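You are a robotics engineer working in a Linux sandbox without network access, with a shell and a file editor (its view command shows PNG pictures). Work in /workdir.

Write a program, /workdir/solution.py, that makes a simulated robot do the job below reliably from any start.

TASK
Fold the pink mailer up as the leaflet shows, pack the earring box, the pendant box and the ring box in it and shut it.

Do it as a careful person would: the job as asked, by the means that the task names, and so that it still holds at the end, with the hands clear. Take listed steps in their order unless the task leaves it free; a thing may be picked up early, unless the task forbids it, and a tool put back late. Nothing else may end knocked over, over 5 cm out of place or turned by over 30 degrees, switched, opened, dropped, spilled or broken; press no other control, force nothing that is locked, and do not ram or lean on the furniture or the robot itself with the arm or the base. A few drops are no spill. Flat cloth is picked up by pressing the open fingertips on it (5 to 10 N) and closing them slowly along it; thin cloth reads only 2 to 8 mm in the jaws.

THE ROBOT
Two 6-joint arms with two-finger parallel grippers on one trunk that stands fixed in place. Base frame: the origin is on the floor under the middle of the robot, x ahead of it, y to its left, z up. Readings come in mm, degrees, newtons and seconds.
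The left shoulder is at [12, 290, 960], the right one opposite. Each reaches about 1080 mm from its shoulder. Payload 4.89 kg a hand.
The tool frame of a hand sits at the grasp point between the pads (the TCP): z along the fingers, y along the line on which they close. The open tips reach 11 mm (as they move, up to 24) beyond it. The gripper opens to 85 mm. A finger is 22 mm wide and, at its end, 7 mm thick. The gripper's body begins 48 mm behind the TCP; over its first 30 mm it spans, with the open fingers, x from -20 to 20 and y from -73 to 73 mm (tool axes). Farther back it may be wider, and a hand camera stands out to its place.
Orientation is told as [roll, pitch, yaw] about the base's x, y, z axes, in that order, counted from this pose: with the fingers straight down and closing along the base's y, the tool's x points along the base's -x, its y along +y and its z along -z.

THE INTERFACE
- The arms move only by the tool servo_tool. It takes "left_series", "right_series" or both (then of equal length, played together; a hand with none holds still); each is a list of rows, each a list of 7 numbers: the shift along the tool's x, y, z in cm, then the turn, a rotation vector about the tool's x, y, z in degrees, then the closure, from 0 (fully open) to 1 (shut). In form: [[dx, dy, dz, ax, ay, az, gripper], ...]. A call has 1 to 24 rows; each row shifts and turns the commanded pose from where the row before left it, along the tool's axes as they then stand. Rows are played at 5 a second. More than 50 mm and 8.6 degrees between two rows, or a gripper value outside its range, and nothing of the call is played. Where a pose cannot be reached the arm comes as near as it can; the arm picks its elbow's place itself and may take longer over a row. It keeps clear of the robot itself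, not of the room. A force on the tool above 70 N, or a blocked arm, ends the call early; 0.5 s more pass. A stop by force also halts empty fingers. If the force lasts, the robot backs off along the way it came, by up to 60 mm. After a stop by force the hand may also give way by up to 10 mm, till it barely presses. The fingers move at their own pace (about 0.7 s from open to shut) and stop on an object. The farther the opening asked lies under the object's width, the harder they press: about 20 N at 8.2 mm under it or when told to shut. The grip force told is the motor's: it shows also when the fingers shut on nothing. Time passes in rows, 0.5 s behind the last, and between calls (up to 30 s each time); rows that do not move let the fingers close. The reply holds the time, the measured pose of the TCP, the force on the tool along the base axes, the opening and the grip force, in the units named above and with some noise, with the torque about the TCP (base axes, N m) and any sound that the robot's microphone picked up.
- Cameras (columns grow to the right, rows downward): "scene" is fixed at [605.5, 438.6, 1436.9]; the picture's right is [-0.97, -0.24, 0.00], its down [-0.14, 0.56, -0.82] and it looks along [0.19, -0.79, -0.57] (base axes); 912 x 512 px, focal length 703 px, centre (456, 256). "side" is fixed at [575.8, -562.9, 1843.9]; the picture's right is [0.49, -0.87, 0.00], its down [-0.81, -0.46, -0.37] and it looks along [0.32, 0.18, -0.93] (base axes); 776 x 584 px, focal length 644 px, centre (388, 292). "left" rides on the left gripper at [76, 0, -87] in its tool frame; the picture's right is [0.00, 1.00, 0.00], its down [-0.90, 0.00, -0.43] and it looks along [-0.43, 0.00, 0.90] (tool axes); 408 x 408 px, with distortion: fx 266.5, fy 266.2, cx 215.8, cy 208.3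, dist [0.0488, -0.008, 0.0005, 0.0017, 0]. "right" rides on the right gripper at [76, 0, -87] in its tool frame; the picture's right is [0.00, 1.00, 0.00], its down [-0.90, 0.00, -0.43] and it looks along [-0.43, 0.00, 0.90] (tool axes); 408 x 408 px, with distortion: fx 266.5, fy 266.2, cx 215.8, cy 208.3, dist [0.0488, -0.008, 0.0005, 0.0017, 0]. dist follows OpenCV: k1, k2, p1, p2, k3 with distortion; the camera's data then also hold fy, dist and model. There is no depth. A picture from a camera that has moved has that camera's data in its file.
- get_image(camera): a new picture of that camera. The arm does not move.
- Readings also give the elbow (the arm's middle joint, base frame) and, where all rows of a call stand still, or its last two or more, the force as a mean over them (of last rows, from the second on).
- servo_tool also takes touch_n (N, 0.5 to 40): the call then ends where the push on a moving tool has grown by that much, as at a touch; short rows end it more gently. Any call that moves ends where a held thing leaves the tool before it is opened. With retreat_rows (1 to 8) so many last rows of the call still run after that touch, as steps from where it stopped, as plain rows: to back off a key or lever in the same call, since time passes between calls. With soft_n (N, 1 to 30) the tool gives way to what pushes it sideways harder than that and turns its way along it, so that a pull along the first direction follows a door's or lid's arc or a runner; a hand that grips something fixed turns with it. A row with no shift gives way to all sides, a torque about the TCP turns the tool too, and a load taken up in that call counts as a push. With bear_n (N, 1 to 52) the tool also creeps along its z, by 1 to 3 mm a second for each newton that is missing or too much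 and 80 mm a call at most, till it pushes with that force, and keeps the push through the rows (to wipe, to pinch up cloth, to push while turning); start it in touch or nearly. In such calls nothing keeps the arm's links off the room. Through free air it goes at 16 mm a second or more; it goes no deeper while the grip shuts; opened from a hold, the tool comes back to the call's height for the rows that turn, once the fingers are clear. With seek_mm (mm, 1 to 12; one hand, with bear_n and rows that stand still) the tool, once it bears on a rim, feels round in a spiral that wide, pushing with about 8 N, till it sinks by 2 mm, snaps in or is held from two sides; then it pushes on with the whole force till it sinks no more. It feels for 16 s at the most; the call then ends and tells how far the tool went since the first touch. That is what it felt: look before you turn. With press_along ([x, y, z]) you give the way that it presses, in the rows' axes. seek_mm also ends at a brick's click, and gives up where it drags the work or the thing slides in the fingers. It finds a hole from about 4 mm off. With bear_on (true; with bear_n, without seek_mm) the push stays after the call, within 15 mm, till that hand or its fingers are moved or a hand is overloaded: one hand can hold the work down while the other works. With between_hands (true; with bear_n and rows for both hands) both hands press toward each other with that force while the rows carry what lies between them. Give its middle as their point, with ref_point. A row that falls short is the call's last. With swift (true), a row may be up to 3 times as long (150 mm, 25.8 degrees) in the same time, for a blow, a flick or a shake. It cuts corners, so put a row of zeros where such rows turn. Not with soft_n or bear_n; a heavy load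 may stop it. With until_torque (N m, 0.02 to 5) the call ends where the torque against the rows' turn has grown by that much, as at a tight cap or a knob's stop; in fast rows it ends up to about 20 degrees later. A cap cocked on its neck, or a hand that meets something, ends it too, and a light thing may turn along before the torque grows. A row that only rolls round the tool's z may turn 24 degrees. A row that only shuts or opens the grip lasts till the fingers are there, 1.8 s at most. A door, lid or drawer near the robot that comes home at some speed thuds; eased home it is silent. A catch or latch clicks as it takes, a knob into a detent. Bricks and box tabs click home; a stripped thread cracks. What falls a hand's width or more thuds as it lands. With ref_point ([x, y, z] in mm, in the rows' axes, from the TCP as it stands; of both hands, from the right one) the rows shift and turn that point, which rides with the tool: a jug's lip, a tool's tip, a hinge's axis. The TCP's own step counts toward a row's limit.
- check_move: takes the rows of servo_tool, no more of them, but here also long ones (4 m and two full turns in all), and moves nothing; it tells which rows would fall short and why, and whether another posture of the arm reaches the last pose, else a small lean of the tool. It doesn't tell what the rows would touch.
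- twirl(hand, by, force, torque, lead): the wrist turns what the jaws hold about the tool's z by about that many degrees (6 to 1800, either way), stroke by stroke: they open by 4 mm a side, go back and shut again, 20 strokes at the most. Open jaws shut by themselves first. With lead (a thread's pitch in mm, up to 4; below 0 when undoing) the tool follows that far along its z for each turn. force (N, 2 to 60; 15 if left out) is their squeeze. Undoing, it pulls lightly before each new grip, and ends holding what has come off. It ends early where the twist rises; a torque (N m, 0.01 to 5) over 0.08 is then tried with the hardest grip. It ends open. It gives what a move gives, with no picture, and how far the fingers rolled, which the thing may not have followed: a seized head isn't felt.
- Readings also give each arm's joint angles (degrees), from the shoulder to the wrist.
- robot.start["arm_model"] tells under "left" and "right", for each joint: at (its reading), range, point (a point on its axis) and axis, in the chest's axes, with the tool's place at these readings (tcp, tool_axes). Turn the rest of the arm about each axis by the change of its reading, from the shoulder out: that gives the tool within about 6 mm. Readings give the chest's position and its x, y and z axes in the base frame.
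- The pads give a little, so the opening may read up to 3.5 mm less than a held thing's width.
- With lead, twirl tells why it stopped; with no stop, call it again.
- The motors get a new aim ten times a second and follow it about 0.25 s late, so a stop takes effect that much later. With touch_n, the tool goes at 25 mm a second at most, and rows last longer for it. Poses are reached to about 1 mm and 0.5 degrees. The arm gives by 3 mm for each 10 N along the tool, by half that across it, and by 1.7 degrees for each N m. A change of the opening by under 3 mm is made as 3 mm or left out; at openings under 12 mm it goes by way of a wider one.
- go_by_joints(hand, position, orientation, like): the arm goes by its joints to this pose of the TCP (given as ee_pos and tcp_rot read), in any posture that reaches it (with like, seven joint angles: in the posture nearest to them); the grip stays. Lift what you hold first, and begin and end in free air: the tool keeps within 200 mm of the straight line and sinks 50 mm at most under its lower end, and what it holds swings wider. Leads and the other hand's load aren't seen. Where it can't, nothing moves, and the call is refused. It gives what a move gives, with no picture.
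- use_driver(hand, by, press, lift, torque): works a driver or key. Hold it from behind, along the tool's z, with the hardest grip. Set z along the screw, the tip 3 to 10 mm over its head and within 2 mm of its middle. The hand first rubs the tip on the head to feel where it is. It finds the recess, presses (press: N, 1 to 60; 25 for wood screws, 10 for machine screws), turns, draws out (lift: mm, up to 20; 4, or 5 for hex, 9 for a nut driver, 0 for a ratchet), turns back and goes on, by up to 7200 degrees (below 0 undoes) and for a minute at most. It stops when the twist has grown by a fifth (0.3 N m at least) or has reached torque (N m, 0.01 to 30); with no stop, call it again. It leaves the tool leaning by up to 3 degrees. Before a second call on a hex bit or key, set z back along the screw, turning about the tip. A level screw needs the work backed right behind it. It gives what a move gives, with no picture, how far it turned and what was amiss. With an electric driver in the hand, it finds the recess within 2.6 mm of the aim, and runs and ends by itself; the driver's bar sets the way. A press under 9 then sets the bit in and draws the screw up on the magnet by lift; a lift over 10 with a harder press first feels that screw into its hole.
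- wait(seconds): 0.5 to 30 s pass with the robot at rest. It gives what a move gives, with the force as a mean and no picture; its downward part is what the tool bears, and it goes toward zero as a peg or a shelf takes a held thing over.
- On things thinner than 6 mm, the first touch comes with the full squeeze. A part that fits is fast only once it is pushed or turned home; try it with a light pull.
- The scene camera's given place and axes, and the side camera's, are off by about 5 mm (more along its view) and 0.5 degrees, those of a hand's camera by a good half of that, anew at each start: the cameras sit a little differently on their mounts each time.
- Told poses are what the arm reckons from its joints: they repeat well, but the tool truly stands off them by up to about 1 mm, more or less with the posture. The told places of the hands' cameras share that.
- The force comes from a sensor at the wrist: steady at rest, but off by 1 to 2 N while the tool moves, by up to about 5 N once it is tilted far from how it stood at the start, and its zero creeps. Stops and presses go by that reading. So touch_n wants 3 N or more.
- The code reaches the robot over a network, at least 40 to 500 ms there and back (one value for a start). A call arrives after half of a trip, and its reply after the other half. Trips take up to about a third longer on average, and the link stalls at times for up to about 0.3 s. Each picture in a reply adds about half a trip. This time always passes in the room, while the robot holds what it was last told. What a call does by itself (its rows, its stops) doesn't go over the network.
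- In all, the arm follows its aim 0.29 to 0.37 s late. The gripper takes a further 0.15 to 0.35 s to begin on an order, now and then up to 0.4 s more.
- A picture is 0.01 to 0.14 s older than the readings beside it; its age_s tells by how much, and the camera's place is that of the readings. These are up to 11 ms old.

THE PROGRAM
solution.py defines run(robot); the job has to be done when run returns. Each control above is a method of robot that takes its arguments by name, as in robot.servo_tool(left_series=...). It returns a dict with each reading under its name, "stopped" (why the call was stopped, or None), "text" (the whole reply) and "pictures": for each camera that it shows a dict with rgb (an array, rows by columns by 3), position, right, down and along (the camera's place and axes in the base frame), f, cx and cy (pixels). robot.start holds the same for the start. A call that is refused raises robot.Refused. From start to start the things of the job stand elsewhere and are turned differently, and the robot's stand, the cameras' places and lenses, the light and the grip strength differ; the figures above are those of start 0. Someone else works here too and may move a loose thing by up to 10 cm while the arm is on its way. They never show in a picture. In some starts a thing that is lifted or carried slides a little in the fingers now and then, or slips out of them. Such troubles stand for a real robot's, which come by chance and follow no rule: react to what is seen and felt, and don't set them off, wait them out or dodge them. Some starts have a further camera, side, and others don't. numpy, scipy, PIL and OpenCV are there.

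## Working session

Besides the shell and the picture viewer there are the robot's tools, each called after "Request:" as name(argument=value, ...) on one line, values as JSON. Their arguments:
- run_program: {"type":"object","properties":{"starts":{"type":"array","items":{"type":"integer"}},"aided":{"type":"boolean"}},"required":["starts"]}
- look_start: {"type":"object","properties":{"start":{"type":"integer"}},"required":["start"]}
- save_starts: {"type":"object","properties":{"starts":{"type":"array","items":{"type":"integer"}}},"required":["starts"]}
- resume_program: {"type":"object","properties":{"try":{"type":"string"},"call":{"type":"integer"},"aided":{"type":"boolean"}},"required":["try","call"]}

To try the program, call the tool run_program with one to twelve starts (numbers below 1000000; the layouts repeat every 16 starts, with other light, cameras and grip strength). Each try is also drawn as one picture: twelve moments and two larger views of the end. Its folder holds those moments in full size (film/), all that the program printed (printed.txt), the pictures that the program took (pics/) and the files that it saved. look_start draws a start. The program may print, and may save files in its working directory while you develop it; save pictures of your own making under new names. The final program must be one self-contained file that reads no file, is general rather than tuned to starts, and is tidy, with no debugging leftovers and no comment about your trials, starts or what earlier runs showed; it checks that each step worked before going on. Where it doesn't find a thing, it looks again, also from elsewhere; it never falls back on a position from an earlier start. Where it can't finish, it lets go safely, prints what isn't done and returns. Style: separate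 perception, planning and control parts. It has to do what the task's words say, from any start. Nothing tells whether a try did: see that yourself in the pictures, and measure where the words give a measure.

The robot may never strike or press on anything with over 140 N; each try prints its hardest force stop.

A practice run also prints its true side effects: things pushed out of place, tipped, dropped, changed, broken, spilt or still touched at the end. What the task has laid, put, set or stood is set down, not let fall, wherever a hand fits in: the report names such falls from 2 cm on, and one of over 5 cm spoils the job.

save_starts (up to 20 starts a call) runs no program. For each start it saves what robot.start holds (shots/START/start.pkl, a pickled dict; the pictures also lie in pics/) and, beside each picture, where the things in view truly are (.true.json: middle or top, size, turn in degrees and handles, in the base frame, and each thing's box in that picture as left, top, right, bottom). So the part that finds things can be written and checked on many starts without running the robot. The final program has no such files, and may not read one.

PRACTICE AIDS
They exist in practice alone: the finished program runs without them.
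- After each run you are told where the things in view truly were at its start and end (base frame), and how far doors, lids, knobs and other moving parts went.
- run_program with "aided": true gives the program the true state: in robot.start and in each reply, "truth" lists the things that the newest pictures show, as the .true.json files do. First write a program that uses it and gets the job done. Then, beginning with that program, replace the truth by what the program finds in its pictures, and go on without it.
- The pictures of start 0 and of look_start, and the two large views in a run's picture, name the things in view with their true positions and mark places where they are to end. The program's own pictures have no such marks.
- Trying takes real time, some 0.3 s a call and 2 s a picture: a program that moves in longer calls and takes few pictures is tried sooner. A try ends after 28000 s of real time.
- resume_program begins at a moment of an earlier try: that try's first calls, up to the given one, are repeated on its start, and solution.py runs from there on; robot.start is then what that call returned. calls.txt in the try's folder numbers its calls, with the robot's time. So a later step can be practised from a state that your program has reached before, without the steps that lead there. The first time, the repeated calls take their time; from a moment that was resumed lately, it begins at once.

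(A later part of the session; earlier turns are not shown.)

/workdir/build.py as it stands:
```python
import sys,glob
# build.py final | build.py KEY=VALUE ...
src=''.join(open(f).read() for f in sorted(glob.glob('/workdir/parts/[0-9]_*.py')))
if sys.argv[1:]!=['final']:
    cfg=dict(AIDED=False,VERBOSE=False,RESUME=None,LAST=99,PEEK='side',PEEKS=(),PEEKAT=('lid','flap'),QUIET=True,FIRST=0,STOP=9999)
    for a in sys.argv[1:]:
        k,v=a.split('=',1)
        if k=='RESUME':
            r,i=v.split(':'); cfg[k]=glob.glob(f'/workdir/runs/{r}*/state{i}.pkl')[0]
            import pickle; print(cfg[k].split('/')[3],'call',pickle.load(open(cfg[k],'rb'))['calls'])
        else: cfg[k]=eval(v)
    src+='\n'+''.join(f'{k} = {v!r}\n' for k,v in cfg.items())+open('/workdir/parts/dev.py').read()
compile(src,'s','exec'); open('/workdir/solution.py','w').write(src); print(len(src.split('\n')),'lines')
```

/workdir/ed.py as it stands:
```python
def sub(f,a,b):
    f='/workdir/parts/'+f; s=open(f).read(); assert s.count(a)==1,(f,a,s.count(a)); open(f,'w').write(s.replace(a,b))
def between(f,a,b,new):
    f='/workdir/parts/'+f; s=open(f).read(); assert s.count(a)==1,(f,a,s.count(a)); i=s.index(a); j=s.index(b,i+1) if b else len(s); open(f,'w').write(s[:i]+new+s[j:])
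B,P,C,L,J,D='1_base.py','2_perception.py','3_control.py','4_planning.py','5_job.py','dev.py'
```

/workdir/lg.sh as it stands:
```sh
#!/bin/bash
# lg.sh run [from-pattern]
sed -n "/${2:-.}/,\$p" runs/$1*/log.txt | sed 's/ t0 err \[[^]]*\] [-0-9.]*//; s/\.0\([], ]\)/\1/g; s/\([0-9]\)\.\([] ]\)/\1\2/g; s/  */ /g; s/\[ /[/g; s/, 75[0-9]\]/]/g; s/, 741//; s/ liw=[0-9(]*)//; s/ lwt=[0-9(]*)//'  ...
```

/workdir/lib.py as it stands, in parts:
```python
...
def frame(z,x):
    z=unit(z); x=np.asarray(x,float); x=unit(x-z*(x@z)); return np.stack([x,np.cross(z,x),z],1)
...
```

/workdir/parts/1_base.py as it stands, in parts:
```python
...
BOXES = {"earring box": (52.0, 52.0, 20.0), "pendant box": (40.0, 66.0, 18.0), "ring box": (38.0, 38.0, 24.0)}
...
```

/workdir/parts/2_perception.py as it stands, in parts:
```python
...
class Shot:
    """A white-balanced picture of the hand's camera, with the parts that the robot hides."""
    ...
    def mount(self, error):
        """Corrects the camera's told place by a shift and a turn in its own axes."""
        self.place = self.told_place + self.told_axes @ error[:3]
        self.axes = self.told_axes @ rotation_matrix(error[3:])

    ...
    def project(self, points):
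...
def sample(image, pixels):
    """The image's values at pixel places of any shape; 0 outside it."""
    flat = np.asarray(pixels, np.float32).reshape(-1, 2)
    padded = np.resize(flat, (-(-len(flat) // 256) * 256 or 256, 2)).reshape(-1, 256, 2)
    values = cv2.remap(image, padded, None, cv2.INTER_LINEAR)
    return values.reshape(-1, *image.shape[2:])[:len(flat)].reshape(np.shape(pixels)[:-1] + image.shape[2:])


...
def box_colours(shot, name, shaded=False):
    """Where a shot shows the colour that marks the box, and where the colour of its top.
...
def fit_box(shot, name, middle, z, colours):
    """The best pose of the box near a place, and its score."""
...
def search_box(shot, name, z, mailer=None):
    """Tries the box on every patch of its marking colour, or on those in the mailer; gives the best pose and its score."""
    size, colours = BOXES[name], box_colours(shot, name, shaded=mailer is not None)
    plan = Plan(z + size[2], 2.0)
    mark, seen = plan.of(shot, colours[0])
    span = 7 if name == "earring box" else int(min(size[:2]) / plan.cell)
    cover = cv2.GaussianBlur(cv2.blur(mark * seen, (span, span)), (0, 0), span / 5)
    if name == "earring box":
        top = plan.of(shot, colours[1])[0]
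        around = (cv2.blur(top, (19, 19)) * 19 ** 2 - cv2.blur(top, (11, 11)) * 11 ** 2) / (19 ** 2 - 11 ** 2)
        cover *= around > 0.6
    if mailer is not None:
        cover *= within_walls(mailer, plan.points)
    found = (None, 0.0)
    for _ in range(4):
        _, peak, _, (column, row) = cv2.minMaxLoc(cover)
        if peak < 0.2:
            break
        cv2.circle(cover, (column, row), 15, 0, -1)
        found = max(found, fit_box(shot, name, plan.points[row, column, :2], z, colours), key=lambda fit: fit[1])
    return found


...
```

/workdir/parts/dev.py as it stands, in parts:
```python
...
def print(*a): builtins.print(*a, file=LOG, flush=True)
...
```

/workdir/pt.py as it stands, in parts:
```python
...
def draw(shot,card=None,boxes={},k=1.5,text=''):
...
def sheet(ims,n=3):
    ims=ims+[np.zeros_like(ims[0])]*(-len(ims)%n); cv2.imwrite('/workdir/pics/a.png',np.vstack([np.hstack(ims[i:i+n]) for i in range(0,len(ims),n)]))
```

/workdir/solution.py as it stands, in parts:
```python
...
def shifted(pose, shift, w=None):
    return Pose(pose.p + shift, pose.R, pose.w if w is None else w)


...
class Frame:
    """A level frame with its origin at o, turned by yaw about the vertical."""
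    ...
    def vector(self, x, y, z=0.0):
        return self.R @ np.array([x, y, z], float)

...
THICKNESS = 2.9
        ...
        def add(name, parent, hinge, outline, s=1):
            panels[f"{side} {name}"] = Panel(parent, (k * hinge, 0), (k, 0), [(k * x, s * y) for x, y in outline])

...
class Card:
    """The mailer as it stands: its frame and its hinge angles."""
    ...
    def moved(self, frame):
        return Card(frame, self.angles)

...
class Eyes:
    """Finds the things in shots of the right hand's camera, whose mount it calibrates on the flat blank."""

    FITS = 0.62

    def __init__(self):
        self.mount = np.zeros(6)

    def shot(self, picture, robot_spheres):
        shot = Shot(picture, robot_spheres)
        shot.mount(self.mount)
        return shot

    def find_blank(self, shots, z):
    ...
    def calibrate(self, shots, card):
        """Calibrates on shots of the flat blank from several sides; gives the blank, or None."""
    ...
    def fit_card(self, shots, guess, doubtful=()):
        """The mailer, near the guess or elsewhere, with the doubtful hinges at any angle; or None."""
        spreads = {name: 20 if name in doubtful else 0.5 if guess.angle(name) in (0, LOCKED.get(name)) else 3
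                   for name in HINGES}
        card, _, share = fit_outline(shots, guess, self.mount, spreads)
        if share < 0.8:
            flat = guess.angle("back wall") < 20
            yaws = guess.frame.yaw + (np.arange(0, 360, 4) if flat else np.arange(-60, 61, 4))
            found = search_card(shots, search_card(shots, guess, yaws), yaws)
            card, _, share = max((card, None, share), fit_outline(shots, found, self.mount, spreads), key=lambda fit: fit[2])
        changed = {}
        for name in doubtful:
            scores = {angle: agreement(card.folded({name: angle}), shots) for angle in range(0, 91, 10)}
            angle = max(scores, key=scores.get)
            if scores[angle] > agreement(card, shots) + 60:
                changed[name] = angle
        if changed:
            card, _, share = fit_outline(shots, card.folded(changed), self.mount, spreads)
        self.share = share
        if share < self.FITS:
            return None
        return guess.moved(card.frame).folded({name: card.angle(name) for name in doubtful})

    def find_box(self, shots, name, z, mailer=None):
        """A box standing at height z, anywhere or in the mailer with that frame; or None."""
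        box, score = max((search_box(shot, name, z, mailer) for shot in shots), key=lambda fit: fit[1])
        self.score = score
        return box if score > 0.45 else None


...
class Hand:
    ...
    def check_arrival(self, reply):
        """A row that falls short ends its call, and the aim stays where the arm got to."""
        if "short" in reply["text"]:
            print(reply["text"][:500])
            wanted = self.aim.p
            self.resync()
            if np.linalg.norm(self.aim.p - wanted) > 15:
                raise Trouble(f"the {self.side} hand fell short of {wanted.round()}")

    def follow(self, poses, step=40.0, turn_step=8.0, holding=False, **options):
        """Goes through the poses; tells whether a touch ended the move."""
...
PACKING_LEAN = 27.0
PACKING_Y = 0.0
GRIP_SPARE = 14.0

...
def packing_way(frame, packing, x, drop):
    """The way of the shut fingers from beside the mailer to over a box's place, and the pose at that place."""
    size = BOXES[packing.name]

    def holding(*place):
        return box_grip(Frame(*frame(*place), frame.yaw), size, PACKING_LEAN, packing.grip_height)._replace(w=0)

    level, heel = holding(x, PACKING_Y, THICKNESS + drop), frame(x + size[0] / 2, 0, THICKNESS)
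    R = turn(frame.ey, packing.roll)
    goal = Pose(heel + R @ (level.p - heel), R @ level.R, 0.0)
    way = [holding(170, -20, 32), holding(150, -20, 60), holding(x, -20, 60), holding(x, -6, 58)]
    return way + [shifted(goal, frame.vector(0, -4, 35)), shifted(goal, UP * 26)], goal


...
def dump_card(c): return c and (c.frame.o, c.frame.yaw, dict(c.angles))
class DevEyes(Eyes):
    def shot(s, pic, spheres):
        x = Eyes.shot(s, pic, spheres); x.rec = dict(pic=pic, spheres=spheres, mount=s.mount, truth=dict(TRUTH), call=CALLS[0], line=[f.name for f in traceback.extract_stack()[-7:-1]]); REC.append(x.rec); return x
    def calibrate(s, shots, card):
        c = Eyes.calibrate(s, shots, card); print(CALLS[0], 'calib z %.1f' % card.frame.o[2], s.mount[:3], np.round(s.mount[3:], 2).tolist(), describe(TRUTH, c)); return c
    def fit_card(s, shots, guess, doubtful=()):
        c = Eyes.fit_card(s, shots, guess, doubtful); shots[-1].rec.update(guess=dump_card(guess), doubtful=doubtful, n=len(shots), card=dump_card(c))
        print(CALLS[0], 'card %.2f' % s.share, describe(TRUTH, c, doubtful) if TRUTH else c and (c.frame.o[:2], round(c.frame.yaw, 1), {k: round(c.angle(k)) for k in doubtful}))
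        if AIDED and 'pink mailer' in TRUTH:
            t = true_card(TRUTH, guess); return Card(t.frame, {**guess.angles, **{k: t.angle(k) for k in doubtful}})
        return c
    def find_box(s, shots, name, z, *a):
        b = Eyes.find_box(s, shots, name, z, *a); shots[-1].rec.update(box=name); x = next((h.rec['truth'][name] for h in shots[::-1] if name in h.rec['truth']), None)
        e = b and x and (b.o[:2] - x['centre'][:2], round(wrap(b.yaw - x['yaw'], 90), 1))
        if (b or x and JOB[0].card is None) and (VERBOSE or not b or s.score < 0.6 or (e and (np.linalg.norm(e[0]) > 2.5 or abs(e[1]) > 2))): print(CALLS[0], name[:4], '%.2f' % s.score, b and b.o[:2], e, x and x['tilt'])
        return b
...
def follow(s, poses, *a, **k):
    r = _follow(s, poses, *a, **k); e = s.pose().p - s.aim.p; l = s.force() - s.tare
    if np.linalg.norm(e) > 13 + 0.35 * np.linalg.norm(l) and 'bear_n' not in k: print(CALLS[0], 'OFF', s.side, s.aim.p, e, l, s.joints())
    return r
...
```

```bash
cd /workdir; cat > t_mv.py <<'E'
import pickle,glob,numpy as np,sys
for d in sorted(sum((glob.glob(f'runs/{p}*') for p in sys.argv[1:]),[])):
    try: R=pickle.load(open(d+'/rec.pkl','rb'))
    except Exception: continue
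    last={}; out=[]
    for r in R:
        for n,x in r['truth'].items():
            if n in('pink mailer','earring box','pendant box','ring box'):
                p=np.array(x['centre'][:2])
                if n in last:
                    dd=np.linalg.norm(p-last[n][0])
                    if dd>12 and (n!='pink mailer' and p[1]>-650 and r['call']<300 or n=='pink mailer' and not any(k in r['line'] for k in('bring_to',)) and r['call']-last[n][1]<40 and dd>15 and not last[n][2]): out.append(f"{n[:4]}@{last[n][1]}-{r['call']}:{dd:.0f}")
                last[n]=(p,r['call'],False)
    print(d[5:],' '.join(out))
E
python3 t_mv.py 070 073 077 080
```

```text
070_start11 
070_start15 
070_start3 pend@36-42:67
070_start4 
070_start6 
070_start7 
073_start12 earr@21-23:55
073_start14 earr@34-36:53
073_start19 
073_start23 ring@47-49:63
073_start31 
073_start9 ring@23-30:29
077_start32 pink@825-827:16 pink@829-831:17
077_start33 ring@34-36:67
077_start34 
077_start36 
077_start37 ring@21-23:58
077_start40 
077_start42 
077_start45 
077_start47 pend@23-29:67
080_start32 
080_start35 
080_start37 
080_start38 
080_start40 
080_start42 
080_start43 
080_start47 
```

```bash
cd /workdir; ./lg.sh 080_start37 . 150 | sed '/== 3/,$d'; python3 - <<'E'
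import pickle
R=pickle.load(open('/workdir/runs/080_start37/rec.pkl','rb'))
for r in R:
    if 18<r['call']<74: print(r['call'],r.get('box','')[:4],r['line'][-3:],[(n[:4],r['truth'][n]['centre'][:2]) for n in('ring box','earring box','pendant box') if n in r['truth'] and n==r.get('box')])
E
```

```text
== 0 finding the things call 0 
19 calib z 740.6 [-1.3 1.4 -2.6] [-0.14, -0.05, 0.01] [727 -462] -44 
19 earr 0.53 [926 -197.2] (array([0 , -0.2]), -0.5) 0
== 1 clearing the boxes away call 19 596.0
== 2 creasing the right side call 72 
74 card 0.99 [727 -462] -44 
81 card 1.00 [691 -421] -86 
89 card 0.99 [698 -271] -174 
96 card 0.98 [690 -287] 179 
103 card 0.99 [688 -293] -180 
111 card 0.98 [689 -293] -180 
129 card 0.98 [690 -293] 180 rbe=90(91) rfe=89(91) row=42(43)
19  ['survey', '<genexpr>', 'shoot'] []
21 ring ['look_at_box', '<genexpr>', 'shoot'] [('ring', [796.0, -208.0])]
23 ring ['park_box', 'take_box', 'shoot'] [('ring', [796.0, -208.0])]
32 ring ['look_at_box', '<genexpr>', 'shoot'] [('ring', [651.0, -745.0])]
34 earr ['look_at_box', '<genexpr>', 'shoot'] [('earr', [926.0, -197.0])]
36 earr ['park_box', 'take_box', 'shoot'] [('earr', [926.0, -197.0])]
45 earr ['look_at_box', '<genexpr>', 'shoot'] [('earr', [735.0, -745.0])]
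47 earr ['look_at_box', '<genexpr>', 'shoot'] [('earr', [735.0, -745.0])]
49 earr ['look_at_box', '<genexpr>', 'shoot'] [('earr', [735.0, -745.0])]
51 earr ['look_at_box', '<genexpr>', 'shoot'] [('earr', [735.0, -745.0])]
53 earr ['look_at_box', '<genexpr>', 'shoot'] [('earr', [735.0, -745.0])]
55 earr ['look_at_box', '<genexpr>', 'shoot'] [('earr', [735.0, -745.0])]
57 earr ['look_at_box', '<genexpr>', 'shoot'] [('earr', [735.0, -745.0])]
59 earr ['look_at_box', '<genexpr>', 'shoot'] [('earr', [735.0, -745.0])]
61 pend ['look_at_box', '<genexpr>', 'shoot'] [('pend', [826.0, -88.0])]
63 pend ['park_box', 'take_box', 'shoot'] [('pend', [826.0, -88.0])]
72 pend ['look_at_box', '<genexpr>', 'shoot'] [('pend', [821.0, -746.0])]
```

```bash
cd /workdir; cat > t_b.py <<'E'
from pt import *
R=pickle.load(open('runs/080_start37/rec.pkl','rb')); ims=[]
for r in R:
    if r['call'] in(45,47,59):
        s=Shot(r['pic'],r['spheres']); s.mount(r['mount']); b,sc=search_box(s,'earring box',740.6)
        c=r['truth']['earring box']['centre']; px=s.project(np.array([c[0]+15,c[1]+15,760.])); px0=s.project(np.array([c[0],c[1],760.]))
        print(r['call'],b and b.o,sc,'top',[round(float(sample(a,px)),2) for a in(s.red,s.blue,s.bright)],'mark',[round(float(sample(a,px0)),2) for a in(s.red,s.blue,s.bright)], fit_box(s,'earring box',c[:2],740.6,box_colours(s,'earring box'))[1])
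        ims.append(draw(s,None,{'earring box':b},k=1))
sheet(ims)
E
python3 t_b.py
```

```text
45 [ 879.   -834.75  740.6 ] 0.19233344495296478 top [0.15, 0.0, 1.0] mark [0.31, 0.06, 0.9] 0.760810136795044
47 [ 882.75 -837.    740.6 ] 0.11793159693479538 top [0.13, -0.01, 0.96] mark [0.28, 0.04, 0.89] 0.7757543325424194
59 [ 735.5  -744.25  740.6 ] 0.83446204662323 top [0.14, 0.0, 0.93] mark [0.22, 0.04, 0.94] 0.8343201279640198
```

View /workdir/pics/a.png

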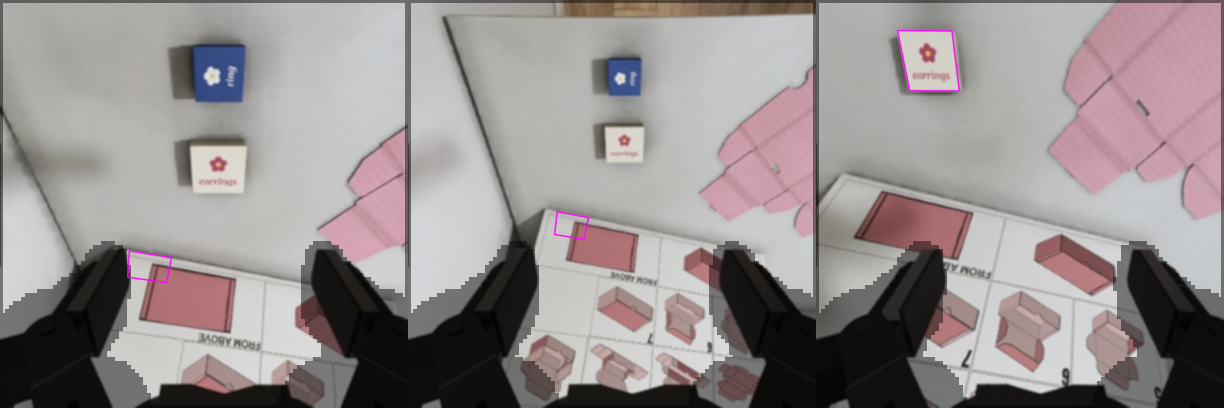

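```bash
cd /workdir; python3 - <<'E'
from ed import *
sub(P,"""    for _ in range(4):
        _, peak,""","""    for _ in range(12):
        _, peak,""")
sub(P,"""        if peak < 0.2:
            break""","""        if peak < 0.2 or found[1] > 0.6:
            break""")
E
cat > t_b2.py <<'E'
from pt import *
from multiprocessing import Pool
def job(d):
    R=pickle.load(open(d+'/rec.pkl','rb')); out=[]
    for r in R:
        if 'box' not in r or 'look_inside' in r['line'] or 'survey' in r['line']: continue
        s=Shot(r['pic'],r['spheres']); s.mount(r['mount'])
        for n in BOXES:
            t0=time.process_time(); b,sc=search_box(s,n,740.5); dt=time.process_time()-t0; x=r['truth'].get(n)
            if x and abs(x['centre'][2]-740-BOXES[n][2]/2)>1.5: continue
            vis=x is not None and sample(s.open,s.project(np.array([[x['centre'][0]+i*30,x['centre'][1]+j*30,760.] for i in(-1,1) for j in (-1,1)]))).min()>0.9
            err=np.linalg.norm(b.o[:2]-x['centre'][:2]) if b and x else 999
            out.append((d[5:],r['call'],n,vis,sc,err,dt,n==r['box']))
    return out
if __name__=='__main__':
    cv2.setNumThreads(1)
    A=sum(Pool(8).map(job,sorted(sum((glob.glob(f'runs/{p}*') for p in sys.argv[1:]),[]))),[])
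    for n in BOXES:
        a=[x for x in A if x[2]==n]; v=[x for x in a if x[3]]
        print(n,len(a),'visible',len(v),'missed',[(x[0],x[1],round(x[4],2),x[7]) for x in v if x[4]<=.45][:10],'false',[(x[0],x[1],round(x[4],2),round(x[5])) for x in a if x[4]>.45 and x[5]>4][:10],'max wrong %.2f'%max([x[4] for x in a if x[5]>10]+[0]),'t %.2f'%max(x[6] for x in a))
E
nproc; time python3 t_b2.py 080 077
```

```text
2
earring box 262 visible 165 missed [] false [] max wrong 0.32 t 0.38
pendant box 324 visible 203 missed [] false [('077_start40', 392, 0.6, 19), ('080_start43', 56, 0.61, 11), ('080_start43', 346, 0.61, 12), ('080_start43', 350, 0.62, 11), ('080_start43', 371, 0.61, 11)] max wrong 0.62 t 0.22
ring box 385 visible 199 missed [] false [('077_start33', 21, 0.62, 30)] max wrong 0.62 t 0.09
real	0m52.107s
user	1m36.088s
sys	0m3.510s
```

```bash
cd /workdir; python3 - <<'E'
from ed import *
sub(C,"""            print(reply["text"][:500])\n""","")
sub(P,"        self.share = share\n","")
sub(P,"        self.score = score\n","")
sub(P,'''    FITS = 0.62

''','')
sub(P,"if share < self.FITS:","if share < 0.62:")
sub(L,"PACKING_Y = 0.0\n","")
sub(L,"holding(x, PACKING_Y, THICKNESS + drop)","holding(x, 0, THICKNESS + drop)")
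sub(D,"class DevEyes(Eyes):","""SEEN = dict(share=0, score=0)
_fo, _sb = fit_outline, search_box
def fit_outline(*a, **k):
    r = _fo(*a, **k); SEEN['share'] = r[2]; return r
def search_box(*a, **k):
    r = _sb(*a, **k); SEEN['score'] = max(r[1], SEEN['score']); return r
class DevEyes(Eyes):""")
sub(D,"'card %.2f' % s.share","'card %.2f' % SEEN['share']")
sub(D,"        b = Eyes.find_box(s, shots, name, z, *a);","        SEEN['score'] = 0; b = Eyes.find_box(s, shots, name, z, *a); s.score = SEEN['score'];")
E
python3 build.py final; python3 - <<'E'
import ast,re
s=open('/workdir/solution.py').read(); t=ast.parse(s)
names=set()
for n in ast.walk(t):
    if isinstance(n,(ast.FunctionDef,ast.ClassDef)): names.add(n.name)
    if isinstance(n,ast.Assign):
        for x in n.targets:
            for y in ast.walk(x):
                if isinstance(y,ast.Name): names.add(y.id)
                if isinstance(y,ast.Attribute): names.add(y.attr)
    if isinstance(n,ast.alias): names.add(n.name.split('.')[0])
print([n for n in names if len(re.findall(r'\b'+n+r'\b',s))<2])
print([(i+1,len(l)) for i,l in enumerate(s.split('\n')) if len(l)>120])
print(re.findall(r'.*(?:print\(|TEMP|truth|open\().*',s))
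E
```

```text
1837 lines
['__call__', 'numpy', 'run']
[(449, 124), (590, 123), (681, 125), (1383, 122), (1703, 121)]
['            print(f"Stopped, as {failure}. Not done: {\'; \'.join(name for name, _ in steps[index:])}.")', '    print("The mailer is folded, packed and shut.")']
```

```bash
cd /workdir; wc -l parts/[1-5]*; python3 - <<'E'
s=open('/workdir/solution.py').read().split('\n')
for i in (449,590,681,1383,1703): print(i,s[i-1])
E
```

```text
  291 parts/1_base.py
  408 parts/2_perception.py
  206 parts/3_control.py
  364 parts/4_planning.py
  567 parts/5_job.py
 1836 total
449     return offsets[best] + 0.5 * np.clip((before - after) / np.minimum(2 * (before + after - 2 * peak), -1e-6), -1, 1), peak
590     """Tries the box on every patch of its marking colour, or on those in the mailer; gives the best pose and its score."""
681             card, _, share = max((card, None, share), fit_outline(shots, found, self.mount, spreads), key=lambda fit: fit[2])
1383             self.card = self.eyes.calibrate(shots, self.card.moved(Frame(*self.card.frame.o[:2], z, self.card.frame.yaw)))
1703         hand.follow([shifted(hand.aim, frame.vector(*way)) for way in ((-3 * k, 0, 0), (-3 * k, -10, 50), (0, -50, 90))])
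```

```bash
cd /workdir; python3 - <<'E'
from ed import *
sub(P,"    return offsets[best] + 0.5 * np.clip((before - after) / np.minimum(2 * (before + after - 2 * peak), -1e-6), -1, 1), peak",
"""    vertex = (before - after) / np.minimum(2 * (before + after - 2 * peak), -1e-6)
    return offsets[best] + 0.5 * np.clip(vertex, -1, 1), peak""")
sub(P,"Tries the box on every patch of its marking colour, or on those in the mailer; gives the best pose and its score.","Tries the box on the patches of its marking colour, anywhere or in the mailer; gives a pose and its score.")
sub(P,"            card, _, share = max((card, None, share), fit_outline(shots, found, self.mount, spreads), key=lambda fit: fit[2])",
"""            other, _, other_share = fit_outline(shots, found, self.mount, spreads)
            if other_share > share:
                card, share = other, other_share""")
sub(J,"            self.card = self.eyes.calibrate(shots, self.card.moved(Frame(*self.card.frame.o[:2], z, self.card.frame.yaw)))",
"""            self.card = self.eyes.calibrate(shots, Card(Frame(*self.card.frame.o[:2], z, self.card.frame.yaw)))""")
sub(J,"        hand.follow([shifted(hand.aim, frame.vector(*way)) for way in ((-3 * k, 0, 0), (-3 * k, -10, 50), (0, -50, 90))])",
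"""        retreat = ((-3 * k, 0, 0), (-3 * k, -10, 50), (0, -50, 90))
        hand.follow([shifted(hand.aim, frame.vector(*way)) for way in retreat])""")
E
python3 build.py final; awk 'length>120' solution.py
```

```text
1841 lines
```

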